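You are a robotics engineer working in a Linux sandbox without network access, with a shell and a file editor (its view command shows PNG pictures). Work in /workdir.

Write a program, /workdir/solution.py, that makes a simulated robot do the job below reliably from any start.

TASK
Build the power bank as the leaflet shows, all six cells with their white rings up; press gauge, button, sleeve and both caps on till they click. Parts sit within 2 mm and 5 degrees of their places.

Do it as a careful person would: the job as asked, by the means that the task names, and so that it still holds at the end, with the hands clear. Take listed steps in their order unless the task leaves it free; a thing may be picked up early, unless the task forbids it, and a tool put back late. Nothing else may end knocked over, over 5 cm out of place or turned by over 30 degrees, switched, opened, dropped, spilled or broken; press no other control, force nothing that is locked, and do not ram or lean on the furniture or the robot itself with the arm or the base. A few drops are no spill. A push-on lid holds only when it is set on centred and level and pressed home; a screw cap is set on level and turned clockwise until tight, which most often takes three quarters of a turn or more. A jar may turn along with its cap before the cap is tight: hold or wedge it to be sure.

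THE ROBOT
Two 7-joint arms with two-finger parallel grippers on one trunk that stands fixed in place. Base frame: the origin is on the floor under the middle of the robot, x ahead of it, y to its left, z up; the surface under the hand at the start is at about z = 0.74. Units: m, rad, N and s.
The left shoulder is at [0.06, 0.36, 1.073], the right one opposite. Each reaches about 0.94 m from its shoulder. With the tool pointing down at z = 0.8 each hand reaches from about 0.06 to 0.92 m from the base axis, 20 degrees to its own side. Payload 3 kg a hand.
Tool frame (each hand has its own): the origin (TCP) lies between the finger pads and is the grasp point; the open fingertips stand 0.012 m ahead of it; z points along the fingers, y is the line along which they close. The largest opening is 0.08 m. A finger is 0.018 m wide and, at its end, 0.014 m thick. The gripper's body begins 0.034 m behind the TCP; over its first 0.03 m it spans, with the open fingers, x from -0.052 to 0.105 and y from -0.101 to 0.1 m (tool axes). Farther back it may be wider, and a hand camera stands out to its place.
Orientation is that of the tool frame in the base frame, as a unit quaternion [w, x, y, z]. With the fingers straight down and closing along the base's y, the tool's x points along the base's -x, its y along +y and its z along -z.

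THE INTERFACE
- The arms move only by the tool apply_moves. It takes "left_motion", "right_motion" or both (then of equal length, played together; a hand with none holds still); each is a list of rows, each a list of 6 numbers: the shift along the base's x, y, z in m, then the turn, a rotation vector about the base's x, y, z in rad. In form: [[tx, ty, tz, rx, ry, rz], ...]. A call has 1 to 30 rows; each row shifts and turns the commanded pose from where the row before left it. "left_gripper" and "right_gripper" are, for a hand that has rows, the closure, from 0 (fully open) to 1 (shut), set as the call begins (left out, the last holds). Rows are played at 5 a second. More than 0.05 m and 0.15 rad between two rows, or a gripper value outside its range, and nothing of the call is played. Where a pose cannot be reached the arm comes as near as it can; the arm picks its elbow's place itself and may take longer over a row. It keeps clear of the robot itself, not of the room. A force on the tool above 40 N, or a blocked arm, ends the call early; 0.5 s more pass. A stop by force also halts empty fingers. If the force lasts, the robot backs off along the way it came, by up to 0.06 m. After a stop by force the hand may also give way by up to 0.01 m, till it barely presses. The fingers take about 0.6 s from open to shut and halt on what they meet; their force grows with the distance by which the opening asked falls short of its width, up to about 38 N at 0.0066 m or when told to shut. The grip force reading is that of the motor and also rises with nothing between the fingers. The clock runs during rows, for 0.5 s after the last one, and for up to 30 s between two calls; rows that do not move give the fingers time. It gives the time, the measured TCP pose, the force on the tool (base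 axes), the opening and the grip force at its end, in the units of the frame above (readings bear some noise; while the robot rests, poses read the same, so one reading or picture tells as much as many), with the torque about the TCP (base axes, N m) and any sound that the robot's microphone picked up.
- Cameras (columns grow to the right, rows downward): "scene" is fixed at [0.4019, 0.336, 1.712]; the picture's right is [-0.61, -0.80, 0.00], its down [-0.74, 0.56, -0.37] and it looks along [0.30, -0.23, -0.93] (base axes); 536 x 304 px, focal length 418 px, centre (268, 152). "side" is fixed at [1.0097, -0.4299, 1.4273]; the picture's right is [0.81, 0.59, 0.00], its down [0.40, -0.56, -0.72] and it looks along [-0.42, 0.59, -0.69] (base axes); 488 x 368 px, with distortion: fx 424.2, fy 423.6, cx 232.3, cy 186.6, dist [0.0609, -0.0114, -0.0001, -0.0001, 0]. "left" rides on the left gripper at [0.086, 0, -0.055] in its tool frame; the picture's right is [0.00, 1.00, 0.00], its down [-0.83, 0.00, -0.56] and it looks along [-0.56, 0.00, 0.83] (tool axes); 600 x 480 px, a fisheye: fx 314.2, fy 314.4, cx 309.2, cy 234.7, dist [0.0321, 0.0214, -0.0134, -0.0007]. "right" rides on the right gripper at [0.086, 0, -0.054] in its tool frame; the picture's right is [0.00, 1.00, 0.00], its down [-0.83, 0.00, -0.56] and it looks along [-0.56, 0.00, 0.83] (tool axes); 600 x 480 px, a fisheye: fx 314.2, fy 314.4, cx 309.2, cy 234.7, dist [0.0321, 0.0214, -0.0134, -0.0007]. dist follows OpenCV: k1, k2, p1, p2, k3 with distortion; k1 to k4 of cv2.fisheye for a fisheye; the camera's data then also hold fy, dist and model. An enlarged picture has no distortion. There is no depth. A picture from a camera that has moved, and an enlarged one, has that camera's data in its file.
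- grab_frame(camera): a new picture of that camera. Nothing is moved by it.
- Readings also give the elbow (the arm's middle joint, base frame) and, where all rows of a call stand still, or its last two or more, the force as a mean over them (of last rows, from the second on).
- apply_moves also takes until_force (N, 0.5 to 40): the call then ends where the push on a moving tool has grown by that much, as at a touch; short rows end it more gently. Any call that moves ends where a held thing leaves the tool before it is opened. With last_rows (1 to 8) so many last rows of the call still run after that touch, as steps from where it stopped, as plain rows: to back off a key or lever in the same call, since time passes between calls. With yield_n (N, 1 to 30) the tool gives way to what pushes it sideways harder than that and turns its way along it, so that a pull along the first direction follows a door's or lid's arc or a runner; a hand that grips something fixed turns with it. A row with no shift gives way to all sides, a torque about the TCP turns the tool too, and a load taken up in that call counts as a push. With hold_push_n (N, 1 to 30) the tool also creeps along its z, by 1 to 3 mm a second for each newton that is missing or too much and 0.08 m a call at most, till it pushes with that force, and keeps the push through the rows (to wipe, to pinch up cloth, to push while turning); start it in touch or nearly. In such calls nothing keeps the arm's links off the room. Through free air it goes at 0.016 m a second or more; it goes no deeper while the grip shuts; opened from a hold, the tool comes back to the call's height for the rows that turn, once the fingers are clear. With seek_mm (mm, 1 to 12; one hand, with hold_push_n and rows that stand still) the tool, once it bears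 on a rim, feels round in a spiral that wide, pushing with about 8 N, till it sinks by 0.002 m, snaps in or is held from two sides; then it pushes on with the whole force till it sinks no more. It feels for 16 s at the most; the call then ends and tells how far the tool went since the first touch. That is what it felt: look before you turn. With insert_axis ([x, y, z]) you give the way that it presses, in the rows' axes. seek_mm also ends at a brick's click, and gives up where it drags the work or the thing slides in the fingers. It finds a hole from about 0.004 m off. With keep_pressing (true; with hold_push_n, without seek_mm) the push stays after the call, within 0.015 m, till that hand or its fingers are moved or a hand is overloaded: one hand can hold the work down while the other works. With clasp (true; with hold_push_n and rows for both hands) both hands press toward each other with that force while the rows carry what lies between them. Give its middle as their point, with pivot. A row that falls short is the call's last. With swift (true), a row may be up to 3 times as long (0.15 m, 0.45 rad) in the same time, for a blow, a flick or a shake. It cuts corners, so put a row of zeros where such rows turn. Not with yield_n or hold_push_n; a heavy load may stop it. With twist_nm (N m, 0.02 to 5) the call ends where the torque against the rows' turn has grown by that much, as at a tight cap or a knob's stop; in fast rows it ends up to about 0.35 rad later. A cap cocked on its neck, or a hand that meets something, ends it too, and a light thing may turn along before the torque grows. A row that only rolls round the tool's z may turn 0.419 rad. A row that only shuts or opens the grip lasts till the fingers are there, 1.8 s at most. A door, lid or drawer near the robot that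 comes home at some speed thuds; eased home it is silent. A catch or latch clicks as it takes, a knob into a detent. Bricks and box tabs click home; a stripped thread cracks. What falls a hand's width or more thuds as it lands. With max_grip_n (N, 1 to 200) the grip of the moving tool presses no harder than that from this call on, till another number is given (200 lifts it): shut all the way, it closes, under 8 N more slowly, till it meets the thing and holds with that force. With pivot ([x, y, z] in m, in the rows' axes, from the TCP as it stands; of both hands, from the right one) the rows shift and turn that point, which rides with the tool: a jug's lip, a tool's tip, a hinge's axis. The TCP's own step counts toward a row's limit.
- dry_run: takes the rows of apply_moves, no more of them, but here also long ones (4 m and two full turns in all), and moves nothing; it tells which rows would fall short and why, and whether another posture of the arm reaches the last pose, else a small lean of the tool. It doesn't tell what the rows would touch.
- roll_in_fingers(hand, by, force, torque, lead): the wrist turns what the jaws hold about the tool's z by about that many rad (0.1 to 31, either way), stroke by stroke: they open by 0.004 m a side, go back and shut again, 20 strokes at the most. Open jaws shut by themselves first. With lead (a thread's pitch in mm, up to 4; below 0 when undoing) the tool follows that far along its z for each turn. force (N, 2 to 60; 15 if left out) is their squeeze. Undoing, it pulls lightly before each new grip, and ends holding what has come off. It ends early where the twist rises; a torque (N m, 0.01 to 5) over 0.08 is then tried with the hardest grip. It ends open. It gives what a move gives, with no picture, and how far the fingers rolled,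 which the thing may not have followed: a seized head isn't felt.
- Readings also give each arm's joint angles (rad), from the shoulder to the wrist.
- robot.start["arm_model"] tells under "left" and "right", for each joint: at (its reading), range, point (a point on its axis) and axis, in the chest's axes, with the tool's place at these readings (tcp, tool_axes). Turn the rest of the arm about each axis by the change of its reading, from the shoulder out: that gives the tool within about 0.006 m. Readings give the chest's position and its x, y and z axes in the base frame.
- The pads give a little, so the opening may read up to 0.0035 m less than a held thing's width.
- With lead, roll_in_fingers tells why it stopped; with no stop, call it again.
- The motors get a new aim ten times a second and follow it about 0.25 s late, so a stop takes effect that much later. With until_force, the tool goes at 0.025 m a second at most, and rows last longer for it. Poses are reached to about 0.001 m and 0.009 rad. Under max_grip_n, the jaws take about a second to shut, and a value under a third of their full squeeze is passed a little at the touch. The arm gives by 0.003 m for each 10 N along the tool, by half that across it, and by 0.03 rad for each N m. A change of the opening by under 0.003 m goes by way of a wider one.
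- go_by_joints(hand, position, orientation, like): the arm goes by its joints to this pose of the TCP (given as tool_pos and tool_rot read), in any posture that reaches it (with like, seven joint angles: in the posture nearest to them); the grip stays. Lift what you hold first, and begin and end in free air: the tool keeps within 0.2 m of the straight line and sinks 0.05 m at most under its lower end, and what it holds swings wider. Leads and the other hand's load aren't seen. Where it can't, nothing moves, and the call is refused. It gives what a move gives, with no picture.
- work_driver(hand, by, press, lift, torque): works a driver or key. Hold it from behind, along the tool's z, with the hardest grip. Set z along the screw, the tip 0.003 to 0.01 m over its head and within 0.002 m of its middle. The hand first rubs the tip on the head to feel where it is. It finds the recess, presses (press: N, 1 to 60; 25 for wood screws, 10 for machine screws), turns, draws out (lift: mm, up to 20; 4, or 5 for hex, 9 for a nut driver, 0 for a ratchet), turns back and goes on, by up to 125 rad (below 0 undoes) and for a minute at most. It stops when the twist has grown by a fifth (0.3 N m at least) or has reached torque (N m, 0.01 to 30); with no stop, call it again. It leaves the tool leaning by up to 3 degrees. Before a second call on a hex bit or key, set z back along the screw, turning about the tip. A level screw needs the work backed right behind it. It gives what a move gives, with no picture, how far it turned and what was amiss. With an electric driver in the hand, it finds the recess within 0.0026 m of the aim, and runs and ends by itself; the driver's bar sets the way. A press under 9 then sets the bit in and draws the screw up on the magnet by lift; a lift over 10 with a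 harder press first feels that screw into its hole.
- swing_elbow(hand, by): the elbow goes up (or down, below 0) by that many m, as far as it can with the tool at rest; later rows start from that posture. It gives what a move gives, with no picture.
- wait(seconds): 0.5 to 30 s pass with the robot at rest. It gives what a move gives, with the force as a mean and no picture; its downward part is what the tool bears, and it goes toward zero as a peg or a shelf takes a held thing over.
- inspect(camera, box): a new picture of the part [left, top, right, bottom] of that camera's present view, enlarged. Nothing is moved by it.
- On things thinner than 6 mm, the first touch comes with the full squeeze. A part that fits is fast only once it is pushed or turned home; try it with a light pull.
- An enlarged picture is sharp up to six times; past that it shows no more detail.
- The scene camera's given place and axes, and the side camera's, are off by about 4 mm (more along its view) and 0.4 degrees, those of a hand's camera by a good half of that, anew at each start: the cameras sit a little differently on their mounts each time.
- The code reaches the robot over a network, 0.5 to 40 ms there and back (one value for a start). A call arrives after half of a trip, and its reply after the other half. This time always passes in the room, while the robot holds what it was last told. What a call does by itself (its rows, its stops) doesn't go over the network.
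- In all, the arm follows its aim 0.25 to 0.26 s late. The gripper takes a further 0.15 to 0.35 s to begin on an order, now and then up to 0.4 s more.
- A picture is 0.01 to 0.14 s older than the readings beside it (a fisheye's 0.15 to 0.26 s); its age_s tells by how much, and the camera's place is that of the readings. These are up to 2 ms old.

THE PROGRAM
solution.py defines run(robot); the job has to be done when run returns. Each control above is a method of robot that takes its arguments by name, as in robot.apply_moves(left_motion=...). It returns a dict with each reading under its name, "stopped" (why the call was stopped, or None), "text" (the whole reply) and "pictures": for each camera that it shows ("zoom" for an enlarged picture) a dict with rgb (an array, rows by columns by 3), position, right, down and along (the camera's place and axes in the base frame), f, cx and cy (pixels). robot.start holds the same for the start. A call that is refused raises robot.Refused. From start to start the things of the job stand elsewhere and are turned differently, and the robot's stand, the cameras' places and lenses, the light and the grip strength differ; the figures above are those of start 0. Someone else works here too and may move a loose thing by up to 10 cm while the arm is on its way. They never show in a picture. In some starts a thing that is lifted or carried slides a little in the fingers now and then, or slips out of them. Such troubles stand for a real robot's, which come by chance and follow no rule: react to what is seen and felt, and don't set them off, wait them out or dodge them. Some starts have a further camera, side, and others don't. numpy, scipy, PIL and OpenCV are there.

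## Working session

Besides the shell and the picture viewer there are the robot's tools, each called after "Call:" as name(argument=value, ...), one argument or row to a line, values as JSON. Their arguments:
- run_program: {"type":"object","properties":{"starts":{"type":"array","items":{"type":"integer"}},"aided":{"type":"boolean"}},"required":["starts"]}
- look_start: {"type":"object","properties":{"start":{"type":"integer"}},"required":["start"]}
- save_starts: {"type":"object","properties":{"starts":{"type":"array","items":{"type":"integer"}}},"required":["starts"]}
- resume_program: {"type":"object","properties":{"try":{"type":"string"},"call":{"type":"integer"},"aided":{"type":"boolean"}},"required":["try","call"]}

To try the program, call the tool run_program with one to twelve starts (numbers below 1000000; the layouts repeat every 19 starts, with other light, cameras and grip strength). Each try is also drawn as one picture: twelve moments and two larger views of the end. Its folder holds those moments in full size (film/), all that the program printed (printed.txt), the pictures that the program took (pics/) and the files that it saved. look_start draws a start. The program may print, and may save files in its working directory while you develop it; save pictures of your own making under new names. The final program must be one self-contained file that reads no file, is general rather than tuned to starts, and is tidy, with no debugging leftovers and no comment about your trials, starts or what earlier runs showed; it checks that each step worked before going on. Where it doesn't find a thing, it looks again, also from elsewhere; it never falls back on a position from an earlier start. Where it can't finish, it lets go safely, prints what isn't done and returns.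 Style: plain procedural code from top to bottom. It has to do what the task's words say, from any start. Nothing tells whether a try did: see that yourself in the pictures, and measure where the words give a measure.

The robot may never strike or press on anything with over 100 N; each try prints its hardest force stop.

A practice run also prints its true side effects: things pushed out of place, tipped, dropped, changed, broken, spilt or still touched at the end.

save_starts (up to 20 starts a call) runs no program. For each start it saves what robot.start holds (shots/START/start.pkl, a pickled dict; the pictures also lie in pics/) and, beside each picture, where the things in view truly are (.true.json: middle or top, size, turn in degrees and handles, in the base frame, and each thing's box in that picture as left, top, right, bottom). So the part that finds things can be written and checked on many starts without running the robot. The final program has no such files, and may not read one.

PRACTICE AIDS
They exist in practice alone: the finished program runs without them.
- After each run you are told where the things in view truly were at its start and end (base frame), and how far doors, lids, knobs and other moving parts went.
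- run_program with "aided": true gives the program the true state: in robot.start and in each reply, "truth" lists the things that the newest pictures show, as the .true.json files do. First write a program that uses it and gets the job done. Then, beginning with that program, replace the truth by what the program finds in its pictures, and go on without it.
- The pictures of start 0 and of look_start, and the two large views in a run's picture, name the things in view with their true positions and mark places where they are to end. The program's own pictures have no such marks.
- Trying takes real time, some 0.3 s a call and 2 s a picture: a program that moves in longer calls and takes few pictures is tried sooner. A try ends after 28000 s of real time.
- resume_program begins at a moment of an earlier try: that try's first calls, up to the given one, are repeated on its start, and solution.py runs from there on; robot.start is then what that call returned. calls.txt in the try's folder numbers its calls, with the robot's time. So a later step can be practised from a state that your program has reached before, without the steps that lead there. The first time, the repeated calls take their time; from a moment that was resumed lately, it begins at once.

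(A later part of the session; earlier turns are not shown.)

```bash
cd /workdir; cat src/p7*
```

```text
# ---------------------------------------------------------------- moving things

def things_at_rest():
    return without(STATE["things"], STATE["held"] and STATE["held"]["thing"])


def carried_points(hand, opening):
    """Points on the gripper and on what it holds, each with the room that it needs on the way."""
    gap, held = float(reading(hand, "finger_gap")), STATE["held"]
    points = gripper_points(min(gap, opening or gap), abs(gap - (opening or gap)) / 2)[:, :3]
    if held:
        points = np.vstack([points, out_of(held["grip"], held["thing"]["shape"]["cloud"])])
    return np.c_[points, np.full(len(points), 14 * MM)]


def shortfall(hand, frames, opening=None):
    """How much higher each of these tool poses has to be for the arm, with what it holds, to pass over everything."""
    maps = obstacles(things_at_rest())
    return -np.minimum(headroom(maps[PASSING], frames, carried_points(hand, opening)), wrist_room(hand, frames, maps))


def travel(hand, goal, opening=None):
    """Goes to a pose, no higher than is needed to pass over everything; with a load it goes slowly and keeps low."""
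    start, loaded = STATE["aim"][hand], bool(STATE["held"])
    frames = np.array([start] + between(hand, start, goal, 0.02, 0.12))
    if loaded:
        frames[:, 2, 3] = min(start[2, 3], goal[2, 3])
    needed = maximum_filter1d(frames[:, 2, 3] + shortfall(hand, frames, opening), 5)
    needed = np.minimum(np.maximum.accumulate(needed), np.maximum.accumulate(needed[::-1])[::-1])
    frames[:, 2, 3] = np.maximum(frames[:, 2, 3], needed)
    if loaded and start[2, 3] > frames[0, 2, 3]:
        frames[:4, 2, 3] = np.maximum(frames[:4, 2, 3], start[2, 3] - 0.02 * np.arange(len(frames[:4])))
    if frames[0, 2, 3] > start[2, 3] + MM:
        move(hand, [[frames[0]]], 0.025)
    descends = frames[-1, 2, 3] > goal[2, 3] + MM
    across = list(frames[1:] if loaded else frames[:0:-2][::-1])
    move(hand, [across] if descends and loaded else [across, [goal]], 0.03 if loaded else 0.045, opening)
    if descends and loaded:
        move(hand, [[goal]], 5 * MM, until_force=6)


def go_home(hand):
    """Takes an arm back to its waiting place, and into its usual posture."""
    if not is_at(hand, HOME[hand], 0.02, 0.2):
        try:
            travel(hand, HOME[hand])
        except Trouble:
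            play(hand, [[0, 0, 0.02, 0, 0, 0]] * int(max(1.0 - tool(hand)[2, 3], 0.02) / 0.02))
    if winding(hand) > 0.5 or not is_at(hand, HOME[hand], 0.02, 0.2):
        unwind(hand)


def use(hand):
    """Sends the other arm out of the way, and brings this one into its usual posture if it is far from that."""
    go_home(other(hand))
    if winding(hand) > 1.8:
        go_home(hand)
    STATE["hand"] = hand


def viewpoint(hand, thing, rotations, slants):
    """The first tool pose in easy reach from which the camera sees the thing at one of these slants, or None."""
    frames = np.array([pose(middle(thing) + rotation @ ((0.135 + 1.2 * thing["shape"]["radius"]) * np.array(
        [np.sin(slant), 0, -np.cos(slant)]) - STATE["mount"][hand][:3, 3]), rotation) for rotation in rotations for slant in slants])
    rises = np.maximum(shortfall(hand, frames), 0)
    frames[:, 2, 3] += rises
    return next(iter(frames[(rises < 0.1) & (strain(hand, frames) < 1)]), None)


def go_over(hand, thing, frame, opening=None):
    """Goes where the camera looks down on the thing, with the tool turned as in that pose."""
    goal = viewpoint(hand, thing, [frame[:3, :3]], (0.2, 0.3, 0.4, 0.5, 0.1))
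    travel(hand, shifted(frame, 0.07 * UP) if goal is None else goal, opening)


def floor_under(thing):
    return heights_at(ground([each for each in STATE["things"] if "tray" in each["name"]]), middle(thing))


def reconsider(thing, views, score):
    """Tries the other ways in which a thing that was fitted with that score may lie, and gives its new score."""
    things = STATE["things"]
    if thing["shape"]["radius"] < 0.02 and (score < 0.6 or not thing["flat"]):
        place, floor = np.r_[middle(thing)[:2], 0], max(floor_under(thing), cloud(thing)[:, 2].min() - 2 * MM)
        choose_pose(thing, [shifted(resting(thing["name"], yawed(yaw) @ turn(np.radians([*rest, 0])), floor)["pose"], place)
                            for rest in KINDS[thing["name"]][3] for yaw in np.arange(12) * np.pi / 6], views, (5, 2.5, 1), things)
        score = locate(thing, views, (4, 2, 1), things)
    if may_have_tumbled(thing["name"]):
        choose_pose(thing, [turned_over(thing, angles) for angles in 180 * np.eye(3)], views, (7, 4, 2, 1), things)
        score = locate(thing, views, (4, 2, 1), things)
    tell_sides(thing, views, (2, 1), things)
    return score


def relocate(thing, views, slack):
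    """Fits a thing to the views, as having kept its place or as having moved, whichever scores better."""
    twins, others = [dict(thing), dict(thing)], without(STATE["things"], thing)
    scores = [locate(twin, views, radii, others, slack) for twin, radii in zip(twins, ((7, 4, 2, 1), (2, 1)))]
    thing.update(twins[np.argmax(scores)])
    return max(scores)


def examine(hand, thing):
    """Looks closely at a thing, from where the hand is and if need be from the side, and corrects its pose."""
    views, before = [look(hand, [thing], 14 * MM)], middle(thing)
    score = relocate(thing, views, NEAR)
    askew = not thing["flat"] or tilt_of(thing["pose"]) > 0.1
    if askew and thing["shape"]["half"].min() < 15 * MM or score < 0.5 or "cap" in thing["name"]:
        lean, yaw = tool_angles(hand, tool(hand))
        aside = viewpoint(hand, thing, [turn(lean) @ yawed(yaw + twist) @ DOWN for twist in (1.3, -1.3, 0.7, -0.7)], (0.55, 0.7))
        if aside is not None:
            travel(hand, aside)
            views.append(look(hand, [thing], 14 * MM))
        score = relocate(thing, views, LOOSE)
    if reconsider(thing, views, score) < 0.3:
        STATE["unsure"] = True
        STATE["mistakes"].append((thing["name"], before))
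        raise Trouble(f"the {thing['name']} is not where it was")
    thing["views"] = views


def examine_anyhow(thing):
    """Looks closely at a thing with the nearer hand, turned in any way that suits the arm."""
    hand = min(HANDS, key=lambda each: norm(middle(thing) - SHOULDER[each]))
    use(hand)
    out = unit((middle(thing) - SHOULDER[hand]) * [1, 1, 0])
    goal = viewpoint(hand, thing, [turn(np.cross(out, UP) * lean) @ yawed(np.arctan2(out[1], out[0]) + twist) @ DOWN
                                   for lean in (0, 0.3, 0.6) for twist in (0, -0.7, 0.7)], (0.3, 0.5))
    if goal is None:
        raise Trouble(f"the {thing['name']} is out of reach")
    travel(hand, goal)
    examine(hand, thing)


def approach_way(frame):
    """The most upright direction along which open fingers leave a grip."""
    return unit(UP - frame[:3, 1] * frame[2, 1])


def tips_below(frame, width, thing):
    """How far the fingertips reach down past the lowest point of the thing."""
    return cloud(thing)[:, 2].min() - out_of(frame, gripper_points(width, 0)[:, :3])[:, 2].min()


def close_on(hand, thing, width):
    """Shuts the fingers and gives their gap; a board's thin edges are gripped gently, lest they bite into the pads."""
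    rows, force = (8, 20) if has_thin_edges(thing, width) else (5, 200)
    send(hand, [STILL] * rows, opening=0, max_grip_n=force)
    return float(reading(hand, "finger_gap"))


def take(plan):
    """Grips the thing of a plan and lifts it a little."""
    hand, thing, width = plan["hand"], plan["thing"], plan["grip"]["width"]
    frame = grip_frame(plan)
    hover = max(cloud(thing)[:, 2].max() - frame[2, 3] + 22 * MM, 10 * MM)
    travel(hand, shifted(frame, hover * approach_way(frame)), opening_for(width, plan["margin"]))
    views, close = thing.pop("views"), look(hand, [thing])
    locate(thing, views + [close], (3, 1.5, 0.8), STATE["things"], NEAR)
    radii, slack = ((1.5, 0.8), STEADY) if thing["flat"] else ((3, 1.5, 0.8), NEAR)
    if refine([thing], [close], radii, STATE["things"], slack) < 0.25:
        STATE["unsure"] = True
        raise Trouble(f"the {thing['name']} has moved")
    frame = grip_frame(plan)
    room = headroom(ground(without(STATE["things"], thing)), frame[None], gripper_points(width, plan["margin"]) * [1, 1, 1, 0])[0]
    shallow = room < 1.15 * MM or thing["shape"]["height"] < 2 * MM and tips_below(frame, width, thing) < MM
    lowest = shifted(frame, np.clip(-room, 0, 3 * MM) * UP)
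    just_over = shifted(frame, (hover - 7 * MM) * approach_way(frame))
    move(hand, [[shifted(frame, hover * approach_way(frame)), just_over]], 5 * MM, until_force=6)
    settle(hand, just_over, 1.2 * MM, 2 * MM)
    move(hand, [[shifted(lowest, 1.5 * MM * UP)]], 5 * MM, until_force=6)
    settle(hand, shifted(lowest, shallow * MM * UP), 0.7 * MM, 0.6 * MM)
    if shallow:
        lower(hand, 3 * MM, 2, 0.5 * MM)
    gap = close_on(hand, thing, width)
    if not max(width - 4.5 * MM, MM) < gap < np.ptp(into(frame, cloud(thing))[:, 1]) + 2 * MM:
        send(hand, [STILL] * 4, opening=opening_for(width, plan["margin"]))
        STATE["unsure"] = True
        raise Trouble(f"the fingers missed the {thing['name']}")
    if thing["name"] in ("gauge", "button") and thing["flat"] and not shallow:
        lower(hand, 3 * MM, 2.5, 0.5 * MM)
    off = inverse(tool(hand)) @ frame
    grip = pose(off[:3, 3] * [1, 0, 1], turn(rotvec(off[:3, :3]) * [0, 1, 0])) @ inverse(plan["grip"]["tool"])
    STATE["held"] = {"hand": hand, "thing": thing, "grip": grip, "first_grip": grip, "width": max(width, gap), "up": frame[2, :3]}
    STATE["handled"].add(thing["name"])
    move(hand, [[shifted(STATE["aim"][hand], 12 * MM * UP)]], 6 * MM)
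    if "seat" not in plan and thing["shape"]["radius"] > 0.03:
        check_grip(look(hand, [thing], 10 * MM), (2, 1, 0.5))
        if norm(rotvec((STATE["held"]["grip"] @ inverse(grip))[:3, :3])) > 0.17:
            STATE["held"]["grip"] = grip
            lower(hand, 11 * MM, 3, 2 * MM)
            let_go(hand, plan["margin"])
            raise Trouble(f"the {thing['name']} swings in the fingers")


def check_grip(view, radii):
    """Finds how the held thing sits in the fingers: as it did, unless the view clearly shows that it has slid."""
    held, frame = STATE["held"], view["tool"]
    kept, slid, sunk = [dict(held["thing"], pose=shifted(frame @ held["grip"], -depth * UP)) for depth in (0, 0, 11 * MM)]
    others, slack = things_at_rest(), IN_GRIP * np.repeat([1, min(1, kept["shape"]["radius"] / 0.04) ** 2], 3)
    if kept["shape"]["radius"] < 0.02:
        slack[2] = 0.05 * MM if kept["name"] == "dust cap" else 0.1 * MM
    kept_score = refine([kept], [view], radii, others, slack, frame[:3, :3])
    slid_score, slid = max([(refine([each], [view], (7, 4, *radii), others, SLID, frame[:3, :3], tries=150), each)
                            for each in [slid, sunk][:1 + (kept["shape"]["height"] > 0.03)]], key=lambda fit: fit[0])
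    swung = norm(rotvec((inverse(kept["pose"]) @ slid["pose"])[:3, :3]))
    share = 0.8 if swung < 0.2 else 0.5 if swung < 0.35 or kept["shape"]["radius"] > 0.02 else 0.0
    has_slid = kept_score < share * slid_score and (slid_score - kept_score) * np.sqrt(slid["marks"]) > 2.2
    held["thing"]["pose"] = (slid if has_slid else kept)["pose"]
    held["grip"] = inverse(frame) @ held["thing"]["pose"]


def let_go(hand, margin):
    """Opens the fingers by that margin and draws them back."""
    held, STATE["held"] = STATE["held"], None
    send(hand, [STILL] * 5, opening=opening_for(held["width"], margin))
    frame = tool(hand)
    rise = max(cloud(held["thing"])[:, 2].max() - frame[2, 3] + 22 * MM, 10 * MM)
    move(hand, [[shifted(frame, rise * approach_way(frame))]], 0.01)


def set_down(goal, margin):
    """Sets the held thing down in that pose on the table."""
    held = STATE["held"]
    hand, thing = held["hand"], held["thing"]
    travel(hand, shifted(goal @ inverse(held["grip"]), 0.02 * UP))
    check_grip(look(hand, [thing], 10 * MM), (2, 1, 0.5))
    frame = goal @ inverse(held["grip"])
    frame[2, 3] += max(tips_below(frame, held["width"], dict(thing, pose=goal)), 0)
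    move(hand, [[shifted(frame, 0.02 * UP)]], 4 * MM, until_force=4)
    if not lower(hand, 16 * MM, 4, 4 * MM):
        lower(hand, 7 * MM, 2.5)
    if tool(hand)[2, 3] > frame[2, 3] + 3.3 * MM:
        STATE["mistakes"].append(("place", goal[:3, 3]))
        raise Trouble(f"something is in the way of the {thing['name']}")
    thing["pose"] = shifted(goal, (tool(hand) - frame)[:3, 3] * [1, 1, 0])
    let_go(hand, margin)
    thing["pose"] = settled(thing, thing["pose"])["pose"]


def meeting(giver, grip):
    """The easiest pose for the held part between the two hands, its top toward the other; and that one's grip for it."""
    held, taker, choices = STATE["held"], other(giver), []
    for x, y, roll in grid([0.66, 0.72], [-0.06, 0.04, 0.14], np.arange(12) * np.pi / 6):
        frame = pose([x, y, TABLE_Z], turn([0, roll, 0]) @ turn([SIDE[giver] * np.pi / 2, 0, 0]))
        for tool_pose in (grip, grip @ HALF_TURN):
            tools = {giver: frame @ inverse(held["grip"]), taker: frame @ tool_pose}
            cost = sum(strain(hand, shifted(each, 0.2 * UP)) + 0.1 * abs(wrist_roll(hand, each)) for hand, each in tools.items())
            choices.append((cost + 3 * abs(y), frame, tool_pose, tools))
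    _, frame, grip, tools = min(choices, key=lambda choice: choice[0])
    return shifted(frame, (0.01 + max(shortfall(hand, each[None], 0.08)[0] for hand, each in tools.items())) * UP), grip


def hand_over():
    """Passes the held part, which is upside down, to the other hand, which faces this one and grips its other two sides."""
    held = STATE["held"]
    giver, taker, thing = held["hand"], other(held["hand"]), held["thing"]
    lengthwise = abs(held["grip"][1, 0]) > 0.7
    width = 2 * thing["shape"]["half"][int(lengthwise)]
    frame, grip = meeting(giver, upright_grip(0, 0, PINCHES[thing["name"]][-1][2] - 4.5, 0 if lengthwise else 90, 0)["tool"])
    travel(giver, frame @ inverse(held["grip"]))
    check_grip(look(giver, [thing], 10 * MM), (2, 1, 0.5))
    travel(taker, thing["pose"] @ grip @ pose(-0.05 * UP), opening_for(width, ROOMY))
    seen = dict(thing)
    refine([seen], [look(taker, [thing], 10 * MM)], (4, 2, 1), slack=(*[1.5 * MM] * 3, *[0.02] * 3))
    move(taker, [[seen["pose"] @ grip @ pose(-0.025 * UP)], [seen["pose"] @ grip]], 5 * MM, until_force=5)
    gap = close_on(taker, thing, width)
    if abs(gap - width) > 4.5 * MM:
        draw_back(taker)
        go_home(taker)
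        raise Trouble(f"the other hand missed the {thing['name']}")
    held.update(hand=taker, grip=inverse(grip), width=max(width, gap), up=-UP)
    draw_back(giver)
    use(taker)


def draw_back(hand):
    send(hand, [STILL] * 5, opening=0.08)
    move(hand, [[STATE["aim"][hand] @ pose(-0.07 * UP)]], 0.015)


# ---------------------------------------------------------------- putting parts together

def fit_stack(names, views, radii, slack):
    """Fits the named members of the stack to the views; the others move along."""
    group = [thing for thing in STATE["stack"] if names is None or thing["name"] in names]
    before = group[0]["pose"]
    score = refine(group, views, radii, STATE["things"], slack, tries=80)
    for thing in without(STATE["stack"], *group):
        thing["pose"] = group[0]["pose"] @ inverse(before) @ thing["pose"]
    return score


def check_stack(hand, base, frame):
    """Looks down on the stack, with the tool turned as in that pose, and corrects its place."""
    go_over(hand, base, frame)
    if fit_stack(None, [look(hand, STATE["stack"], 10 * MM)], (7, 4, 2, 1), LEVEL) < 0.3:
        STATE["unsure"] = True
        raise Trouble("the power bank is not where it was")


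def slide_stack(plan):
    """Grips the stack gently and slides it over the table by the plan's shift, or till it meets something."""
    hand, opening = plan["hand"], opening_for(plan["grip"]["width"], plan["margin"])
    check_stack(hand, plan["thing"], grip_frame(plan))
    travel(hand, shifted(grip_frame(plan), 0.05 * UP), opening)
    move(hand, [[grip_frame(plan)]], 8 * MM, until_force=5)
    send(hand, [STILL] * 8, opening=0, max_grip_n=20)
    start = tool(hand)
    send(hand, [[*plan["shift"] / 20, 0, 0, 0]] * 20 + [STILL] * 2, until_force=10)
    for thing in STATE["stack"]:
        thing["pose"] = shifted(thing["pose"], (tool(hand) - start)[:3, 3] * [1, 1, 0])
    send(hand, [STILL] * 5, opening=opening)
    move(hand, [[shifted(tool(hand), 0.05 * UP)]], 0.01)
    check_stack(hand, plan["thing"], tool(hand))
    for thing in loose_things():
        thing.pop("views", None)


def check_leeway(step, plan):
    """Makes sure that the held part can still go in; it may hang lower in the fingers as long as they overlap it."""
    slid = STATE["held"]["grip"] @ inverse(STATE["held"]["first_grip"])
    slid[2, 3] -= np.clip(slid[2, 3], 0, max(plan["thing"]["shape"]["height"] - plan["grip"]["tool"][2, 3] + 9 * MM, 0))
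    if norm(slid[:3, 3]) > step["leeway"] or norm(rotvec(slid[:3, :3])) > 0.2:
        raise Trouble(f"the {step['name']} has slid in the fingers")


def over_seat(step, plan, height=0.0):
    """The tool's pose with the held part so far over its seat."""
    return shifted(member(step["base"])["pose"] @ plan["seat"] @ inverse(STATE["held"]["grip"]), height * UP)


def aim(step, plan, checked=False):
    """Brings the held part close over its seat, looks at both, and gives the tool's pose with the part seated."""
    hand, thing = plan["hand"], plan["thing"]
    travel(hand, over_seat(step, plan, shortfall(hand, over_seat(step, plan)[None])[0]))
    check_grip(look(hand, [thing], 10 * MM), (2, 1, 0.5, 0.3))
    check_leeway(step, plan)
    travel(hand, over_seat(step, plan, step["clear"] + 7 * MM))
    for height in sorted({step["clear"], step["mouth"]}, reverse=True):
        move(hand, [[over_seat(step, plan, height + 7 * MM)]], 5 * MM, until_force=5)
        view = look(hand, [thing, *[each for each in STATE["stack"] if each["name"] in step["guides"]]])
        check_grip(view, (1.5, 0.7, 0.3))
        check_leeway(step, plan)
        if fit_stack(step["guides"], [view], (2, 1.2, 0.7, 0.3), STEADY) < 0.18 and not checked:
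            check_stack(hand, member(step["base"]), tool(hand))
            return aim(step, plan, True)
    return over_seat(step, plan)


def rub(hand, seated):
    """Slides the part lightly over its seat in a widening spiral, turning it a little to and fro, till it sinks."""
    frames = [pose(seated[:3, 3] + yawed(25 * share)[0] * share * 2.4 * MM, yawed(0.012 * np.sin(0.9 * number)) @ seated[:3, :3])
              for number, share in enumerate(np.sqrt(np.arange(72) / 72))]
    height = tool(hand)[2, 3]
    for first in range(0, len(frames), 6):
        if tool(hand)[2, 3] > height - 0.8 * MM:
            send(hand, np.array(rows_through(tool(hand), frames[first:first + 6])) * [1, 1, 0, 0, 0, 1], hold_push_n=2)
            STATE["aim"][hand] = tool(hand)


def feel_in(step, hand, seated, spread):
    """Touches down at a few spots within that spread, and rubs round at the last; tells whether the part has sunk in."""
    spots, snaps, left = grid(np.arange(-30, 31), np.arange(-30, 31)) * 0.1 * MM, STATE["snaps"], step["mouth"]
    belief = np.exp(-0.5 * (norm(spots) / spread) ** 2)
    for attempt in range(4):
        spot = spots[np.argmax(cv2.GaussianBlur(belief.reshape(61, 61), (0, 0), 4))]
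        start, top = STATE["aim"][hand], shifted(seated, [*spot, min(left, step["mouth"]) + 2 * MM])
        send(hand, rows_through(start, [shifted(start, max(top[2, 3] - start[2, 3], 0) * UP), top, top]))
        lower(hand, tool(hand)[2, 3] - seated[2, 3] + 1.7 * MM - step["rest"], 4)
        lowest_rim = step["sunk"] if step["rest"] > step["sunk"] else max(step["mouth"] - 1.8 * MM, step["sunk"])
        on_rim = lowest_rim < tool(hand)[2, 3] - seated[2, 3] < step["mouth"] + 2.5 * MM
        if attempt == 3 and STATE["snaps"] == snaps and on_rim:
            rub(hand, seated)
        left = tool(hand)[2, 3] - seated[2, 3]
        if STATE["snaps"] == snaps and left < step["mouth"] - 0.8 * MM and (step["clicks"] or left > step["rest"] + 0.8 * MM):
            bear_down(hand, step["push"], seated[2, 3] + step["rest"])
            left = tool(hand)[2, 3] - seated[2, 3]
        if STATE["snaps"] > snaps or left < step["sunk"]:
            for each in STATE["stack"] if attempt == 3 else []:
                each["pose"] = shifted(each["pose"], (tool(hand) - seated)[:3, 3] * [0.7, 0.7, 0])
            return True
        belief *= 1 - 0.8 * np.exp(-0.5 * (norm(spots - (tool(hand) - seated)[:2, 3]) / (0.35 * MM)) ** 2)
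    move(hand, [[shifted(tool(hand), (step["clear"] + 7 * MM - left) * UP)]], 5 * MM)
    return False


def over_part(hand, goal, tips, yaws):
    """The tool pose nearest to the present one with the fingertips at that height (mm) over a part's seat."""
    frames = [goal @ upright_grip(0, 0, tips, yaw, 0)["tool"] for yaw in yaws]
    return max(frames, key=lambda frame: frame[:3, 0] @ tool(hand)[:3, 0] + 3 * (strain(hand, frame) < 1))


def press_home(hand, thing, goal, force, taps=0):
    """Presses on the middle of a part with the fingertips till it clicks, and gives the height of its top.

    First come so many taps, which suit a cap, since under a slow push it may catch before it is flush; then a slow
    push up to that force.
    """
    frame, snaps = over_part(hand, goal, thing["shape"]["height"] / MM, (90, 270)), STATE["snaps"]
    travel(hand, shifted(frame, 0.012 * UP))
    send(hand, [STILL] * 5, opening=0.035 if thing["name"] in ("grey", "red", "blue", "sleeve") else 0.0)
    for number in range(taps):
        if number and STATE["snaps"] == snaps:
            aside = yawed(2.4 * number)[0] * 2 * MM + 0.012 * UP
            send(hand, [[*(frame[:3, 3] + aside - STATE["aim"][hand][:3, 3]), 0, 0, 0], STILL])
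        if STATE["snaps"] == snaps:
            under = frame[:3, 3] - (4.5 + 0.25 * number) * MM * UP
            send(hand, [[*(under - tool(hand)[:3, 3]), 0, 0, 0], STILL, STILL])
    if not taps:
        lower(hand, 0.015, 3, 1.5 * MM)
    height = tool(hand)[2, 3]
    if STATE["snaps"] == snaps and height < frame[2, 3] + 7 * MM:
        bear_down(hand, force, frame[2, 3] - 3 * MM)
    move(hand, [[shifted(frame, 0.02 * UP)]], 0.01)
    return height - 12 * MM


def square_up(hand, thing, goal, height):
    """Closes the fingers, just over the foot's rim, on a board that has caught on it, one way and then the other."""
    for yaws, half, axis in zip(((90, 270), (0, 180)), thing["shape"]["half"], goal[:3, :2].T):
        slope = axis @ thing["pose"][:3, 2]
        frame = shifted(over_part(hand, goal, height / MM + 0.4, yaws), 1.5 * MM * axis * np.sign(slope) * (abs(slope) > 0.045))
        travel(hand, shifted(frame, 0.012 * UP), 2 * half + 10 * MM)
        move(hand, [[shifted(frame, MM * UP)]], 4 * MM, until_force=4)
        settle(hand, frame, 0.25 * MM, 0.25 * MM)
        send(hand, [STILL] * 5, opening=2 * half - 1.5 * MM)
        send(hand, [STILL] * 5, opening=2 * half + 10 * MM)
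        move(hand, [[shifted(frame, 0.015 * UP)]], 0.01)


def sits_right(step, plan):
    """Looks at a part from two places and tells whether it sits in its seat."""
    hand, thing, base = plan["hand"], plan["thing"], member(step["base"])
    views = [look(hand, [thing, base])]
    go_over(hand, thing, tool(hand), None if reading(hand, "finger_gap") > 5 * MM else 0.04)
    views.append(look(hand, [thing, base]))
    thing["pose"], poses = base["pose"] @ plan["seat"], [each["pose"] for each in STATE["stack"]]
    STATE["stack"].append(thing)
    fit_stack(None, views, (3, 1.5, 0.8), (1.5 * MM, 1.5 * MM, *LEVEL[2:5], 0.03))
    STATE["stack"].pop()
    goal, free = thing["pose"], dict(thing)
    seated_score = refine([thing], views, (1.5, 0.8, 0.6), STATE["things"], STEADY)
    free_score = refine([free], views, (7, 4, 1.5, 0.8, 0.6), without(STATE["things"], thing), ASKEW, tries=150)
    rise = np.max(corners(free)[:, 2] - corners(thing)[:, 2])
    if seated_score > 0.2 and (seated_score > 0.8 * free_score or (rise < 1.8 * MM and norm(middle(free) - middle(thing)) < 2 * MM)):
        return True
    thing["pose"] = free["pose"] if free_score > 0.2 else goal
    for each, frame in zip(STATE["stack"], poses):
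        each["pose"] = frame
    fit_stack(None, views, (3, 1.5, 0.8), STEADY)
    return False


def open_joints():
    """How many of the joints in the stack have not snapped together, or have popped apart since."""
    return sum(bool(each["step"].get("clicks")) for each in STATE["stack"]) - STATE["snaps"] + STATE["pops"]


def grip_sleeve(hand, tips, yaws, push=0.0, lift=0.0):
    """Grips the sleeve with the fingertips at that height (mm); unless it snaps, lifts it so far and pushes it down."""
    frame, snaps = over_part(hand, member("sleeve")["pose"], tips, yaws), STATE["snaps"]
    above, opening = shifted(frame, (110 - tips) * MM * UP), 0.066 if 90 in yaws else 0.08
    travel(hand, above, opening)
    move(hand, [[STATE["aim"][hand]], [frame]], 8 * MM, until_force=5)
    send(hand, [STILL] * 7, opening=0)
    if push and STATE["snaps"] == snaps:
        send(hand, [[0, 0, lift, 0, 0, 0], STILL, STILL])
        bear_down(hand, push)
    send(hand, [STILL] * 5, opening=opening)
    move(hand, [[above]], 0.012)
    STATE["popped"] &= STATE["snaps"] == snaps


def level_top_cap(hand):
    """Presses the top cap flush; if it has caught too high, squeezes the sleeve round it till it pops free."""
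    cap = member("top cap")
    flush = floor_under(cap) + 88.4 * MM
    for _ in range(2):
        if press_home(hand, cap, cap["pose"], 0, 1) < flush or open_joints() == 0:
            return
        if STATE["popped"]:
            grip_sleeve(hand, 55, (90, 270), 9)
        before = open_joints()
        for number in range(20):
            if open_joints() == before > 0:
                grip_sleeve(hand, 66, ((90, 270), (0, 180))[number % 2])
    press_home(hand, cap, cap["pose"], 0, 1)


def close_joints(hand):
    """Snaps together what hasn't clicked yet, and what a push has popped apart; most likely that is the sleeve."""
    names, last = [each["name"] for each in STATE["stack"]], STATE["stack"][-1]
    for attempt in range(9):
        if open_joints() > 0 and "sleeve" in names and (STATE["popped"] or attempt > 2):
            grip_sleeve(hand, 55, (90, 270), 9, 3 * MM * (attempt % 4 == 3))
        if open_joints() > 0 and "dust cap" in names and attempt in (1, 5):
            level_top_cap(hand)
        if open_joints() > STATE["popped"] * (attempt % 2 == 0) and attempt < 7:
            press_home(hand, last, last["pose"], 18 + attempt, 10 * ("cap" in last["name"] and attempt % 3 > 0))
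    if open_joints() > 0:
        STATE["undone"].append(f"a click with the {last['name']}")
    STATE.update(snaps=STATE["snaps"] + open_joints(), popped=False)


def insert(step, plan):
    """Puts the held part into its seat and lets it go."""
    hand, base = plan["hand"], member(step["base"])
    for spread in (0.6, 0.9, 1.2):
        seated = aim(step, plan)
        if not step["sunk"]:
            seated[2, 3] = corners(base)[:, 2].max() + 12.6 * MM
            move(hand, [[shifted(seated, MM * UP)]], 3 * MM, until_force=4)
            settle(hand, seated, 0.25 * MM, 0.45 * MM)
        if not step["sunk"] or feel_in(step, hand, seated, spread * MM):
            return let_go(hand, TIGHT if step["name"] == "cell" else ROOMY)
        if spread == 0.9:
            check_stack(hand, base, seated)
    raise Trouble(f"the {step['name']} doesn't go in")


def secure(step, plan, snaps):
    """Checks a part that was let go in its seat; presses it home if it is askew, or if there are still only so many snaps."""
    hand, thing, base = plan["hand"], plan["thing"], member(step["base"])
    for attempt in range(3):
        if attempt and not step["sunk"]:
            square_up(hand, thing, base["pose"] @ plan["seat"], step["mouth"])
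        elif (attempt or step["clicks"]) and STATE["snaps"] == snaps:
            press_home(hand, thing, base["pose"] @ plan["seat"], (16 if step["clicks"] else 7) + 3 * attempt,
                       10 * ("cap" in thing["name"] and not attempt))
        right = sits_right(step, plan)
        if right or step["clicks"] and STATE["snaps"] > snaps:
            thing.update(step=step, pose=thing["pose"] if right else base["pose"] @ plan["seat"])
            STATE["stack"].append(thing)
            return close_joints(hand)
    raise Trouble(f"the {thing['name']} doesn't sit right")
```

```bash
cd /workdir; cat src/p8*
```

```text
# ---------------------------------------------------------------- the job

def new_step(name, base, place, mouth, grips, turns=(0, 180), sunk=1.2, rest=0.0, clear=0.0, leeway=3.5, push=10.0,
             guides=None, clicks=False):
    """A step of the leaflet; lengths in mm.

    The part goes to that place of its base. Mouth, sunk, rest and clear are heights over this seat: where it begins to go
    in, where it is surely in (0 for a part that is dropped in), where the fingers stop pushing it, and where it is clear
    of the stack. It may slide in the fingers by the leeway, and they push it in with that force at the most. The guides
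    are the parts by which its seat is found.
    """
    seats = np.array([pose(np.array(place) * MM, yawed(np.radians(yaw))) for yaw in turns])
    return {"name": name, "base": base, "seats": seats, "mouth": mouth * MM, "rest": rest * MM, "clear": max(clear, mouth) * MM,
            "leeway": leeway * MM, "push": push, "grips": [upright_grip(*grip) for grip in grips], "guides": guides or [base],
            "sunk": sunk * MM, "clicks": clicks}


def edge_grips(width, length, *heights):
    return [(0, 0, tips, yaw, size, 0.5 * number + (yaw == 0))
            for number, tips in enumerate(heights) for yaw, size in ((90, width), (0, length))]


def leaflet_steps():
    """The cells go in in an order, and with the fingers turned and set off, so that these pass the cells already there."""
    cells = [(-10.5, 0, 180, 0), (10.5, 0, 0, 2), (-10.5, 21, 90, 2), (-10.5, -21, -90, 2), (10.5, 21, 45, 5), (10.5, -21, -45, 5)]
    green = new_step("green", "foot", (0, 0, 3), 7, edge_grips(44, 65, -2.0, 0.5), sunk=0)
    return [
        {"name": "foot", "next": green},
        green,
        new_step("grey", "foot", (0, 0, 4.9), 5.1, edge_grips(44, 65, 7)),
        *[new_step("cell", "grey", (x, y, 1.6), 10, [(offset, 0, 49, 0, 18.3)], turns=[outward], leeway=2.5)
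          for x, y, outward, offset in cells],
        new_step("red", "grey", (0, 0, 58.6), 8, edge_grips(44, 65, 1.8, 5.8), guides=["cell", "grey"], leeway=5),
        new_step("yellow", "red", (0, 0, 9.6), 5.6, edge_grips(43, 64, -1.9, 0.4), sunk=3.2, rest=1.9),
        new_step("blue", "red", (0, 0, 10.7), 4.5, [(0, 23, 5.5, 90, 15.4), (0, 23, 5.5, 0, 8, 1), (0, 0, 0.4, 90, 43, 2)],
                 guides=["red", "yellow"]),
        new_step("gauge", "blue", (0, 0, 1.6), 2, [(0, 0, 4.5, 90, 26), (0, 0, 5.8, 90, 26, 0.7)], sunk=-0.5, clicks=True),
        new_step("button", "blue", (*SWITCH_PLACE, 4.8), 2.7, [(0, 0, 3.2, 0, 10), (0, 0, 5.8, 0, 10, 0.7)],
                 turns=(90, 270), sunk=-0.5, clicks=True),
        new_step("sleeve", "foot", (0, 0, 4), 6, edge_grips(52.3, 73.3, 66), clear=87, leeway=8, clicks=True),
        new_step("top cap", "sleeve", (0, 0, 76), 10.5, edge_grips(52.2, 73.2, 4), sunk=3.5, rest=4.5, clicks=True),
        new_step("dust cap", "blue", (*PORT_PLACE, 7.4), 5.3, [(0, 0, 10.5, 90, 12), (0, 0, 10.5, 0, 4, 1)],
                 sunk=1.9, rest=0.5, push=7, guides=["blue", "top cap"], clicks=True),
    ]


def is_in_reach(plan):
    """Asks the arm whether it can follow a plan, and notes the pose that it can't take."""
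    hand, goals = plan["hand"], []
    for frame in [grip_frame(plan)] + ([plan["goal"] @ plan["grip"]["tool"]] if "goal" in plan else []):
        goals += [shifted(frame, 0.07 * UP), frame, shifted(frame, 0.07 * UP)]
        if not reaches(hand, goals):
            STATE["failures"].append((hand, frame, 5.0))
            return False
    return True


def do_step(step):
    """Moves things till the step's part is in its place."""
    checked_by = None
    for _ in range(24):
        targets = [thing for thing in loose_things() if thing["name"] == step["name"]]
        plan = targets and (near_seat(step, targets, 3 * MM) or next_transfer(step, targets) or near_seat(step, targets, 14 * MM))
        if not plan:
            unexamined = [thing for thing in targets if "views" not in thing]
            if not unexamined:
                STATE["unsure"] = True
                raise Trouble(f"there is no way to take the {step['name']}" if targets else f"the {step['name']} was not found")
            examine_anyhow(unexamined[0])
            continue
        hand, thing = plan["hand"], plan["thing"]
        if "grip" not in plan:
            del thing["views"]
            return secure(step, plan, STATE["snaps"] + min(open_joints(), 0))
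        use(hand)
        if not is_in_reach(plan):
            continue
        if "shift" in plan:
            slide_stack(plan)
            continue
        if "seat" in plan and checked_by != hand:
            check_stack(hand, member(step["base"]), plan["goal"] @ plan["grip"]["tool"])
            checked_by = hand
        STATE["trying"] = [(hand, grip_frame(plan), 0.7)]
        if not any(view["hand"] == hand for view in thing.get("views", [])):
            go_over(hand, thing, grip_frame(plan), opening_for(plan["grip"]["width"], plan["margin"]))
            examine(hand, thing)
            continue
        take(plan)
        if "seat" in plan:
            snaps = STATE["snaps"]
            insert(step, plan)
            return secure(step, plan, snaps)
        if "goal" not in plan:
            hand_over()
            free_hand()
            continue
        set_down(plan["goal"], plan["put_margin"])
        if thing["name"] == step["name"] == "foot" and tilt_of(thing["pose"]) < 0.1:
            go_over(hand, thing, tool(hand))
            examine(hand, thing)
            if not thing["flat"] or tilt_of(thing["pose"]) > 0.1:
                STATE["mistakes"].append(("place", plan["goal"][:3, 3]))
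                raise Trouble("the foot doesn't lie flat")
            thing["step"] = step
            STATE["stack"].append(thing)
            return
    raise Trouble(f"the {step['name']} doesn't come nearer to its place")


def free_hand():
    """Sets down what is held on a free place: flat, or else with the tool leaning as it did when it took it."""
    held = STATE["held"]
    hand, thing, maps = held["hand"], held["thing"], obstacles(things_at_rest())
    move(hand, [[shifted(tool(hand), 0.015 * UP)]], 5 * MM)
    maps[TIGHT] = np.where(maps[TIGHT] < TABLE_Z + 6 * MM, maps[TIGHT] - 5 * MM, maps[TIGHT])
    axis = np.argmax(np.abs(thing["pose"][2, :3]))
    pick = {"hand": hand, "grip": {"tool": inverse(held["grip"]), "width": held["width"]}, "cost": 0.0}
    for fineness in (1, 3):
        for upward in (np.eye(3)[axis] * np.sign(thing["pose"][2, axis]), held["up"] @ held["grip"][:3, :3]):
            for plan in transfers([pick], *free_places(thing, upward, STATE["things"], [], fineness), maps):
                if reaches(hand, [plan["goal"] @ pick["grip"]["tool"]]):
                    return set_down(plan["goal"], plan["put_margin"])
    raise Trouble(f"there is no free place for the {thing['name']}")


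def clear_hands():
    """Leaves both hands empty and away from the table."""
    for attempt in range(4):
        try:
            if STATE["held"] and attempt < 3:
                free_hand()
            elif STATE["held"]:
                STATE["unsure"], hand = True, STATE["held"]["hand"]
                with suppress(Trouble):
                    travel(hand, pose(tool(hand)[:3, 3], yawed(tool_angles(hand, tool(hand))[1]) @ DOWN))
                lower(hand, tool(hand)[2, 3] - TABLE_Z, 3, 4 * MM)
                let_go(hand, TIGHT)
            for hand in (STATE["hand"], other(STATE["hand"])):
                go_home(hand)
            return
        except (Trouble, STATE["robot"].Refused) as trouble:
            print(f"While clearing the hands: {trouble}.")


def steps_left(steps):
    return without(steps, *[thing["step"] for thing in STATE["stack"]])


def build(steps):
    """Does the steps in their order, each again after a setback, till they are done or one has failed too often."""
    setbacks = {id(step): 0 for step in steps}
    while steps_left(steps) and max(setbacks.values()) < 7:
        step = steps_left(steps)[0]
        try:
            if STATE["unsure"] or setbacks[id(step)] > 1:
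                survey()
                step = steps_left(steps)[0]
            do_step(step)
            print(f"The {step['name']} is in place.")
        except (Trouble, STATE["robot"].Refused) as trouble:
            print(f"Trouble with the {step['name']}: {trouble}.")
            setbacks[id(step)] += 1
            STATE["failures"] += STATE.pop("trying", [])
            clear_hands()


def run(robot):
    begin(robot)
    for hand in HANDS:
        calibrate(hand)
    steps = leaflet_steps()
    build(steps)
    clear_hands()
    left = ", ".join(STATE["undone"] + [step["name"] for step in steps_left(steps)])
    print(f"Not done: {left}." if left else "The power bank is built.")
```

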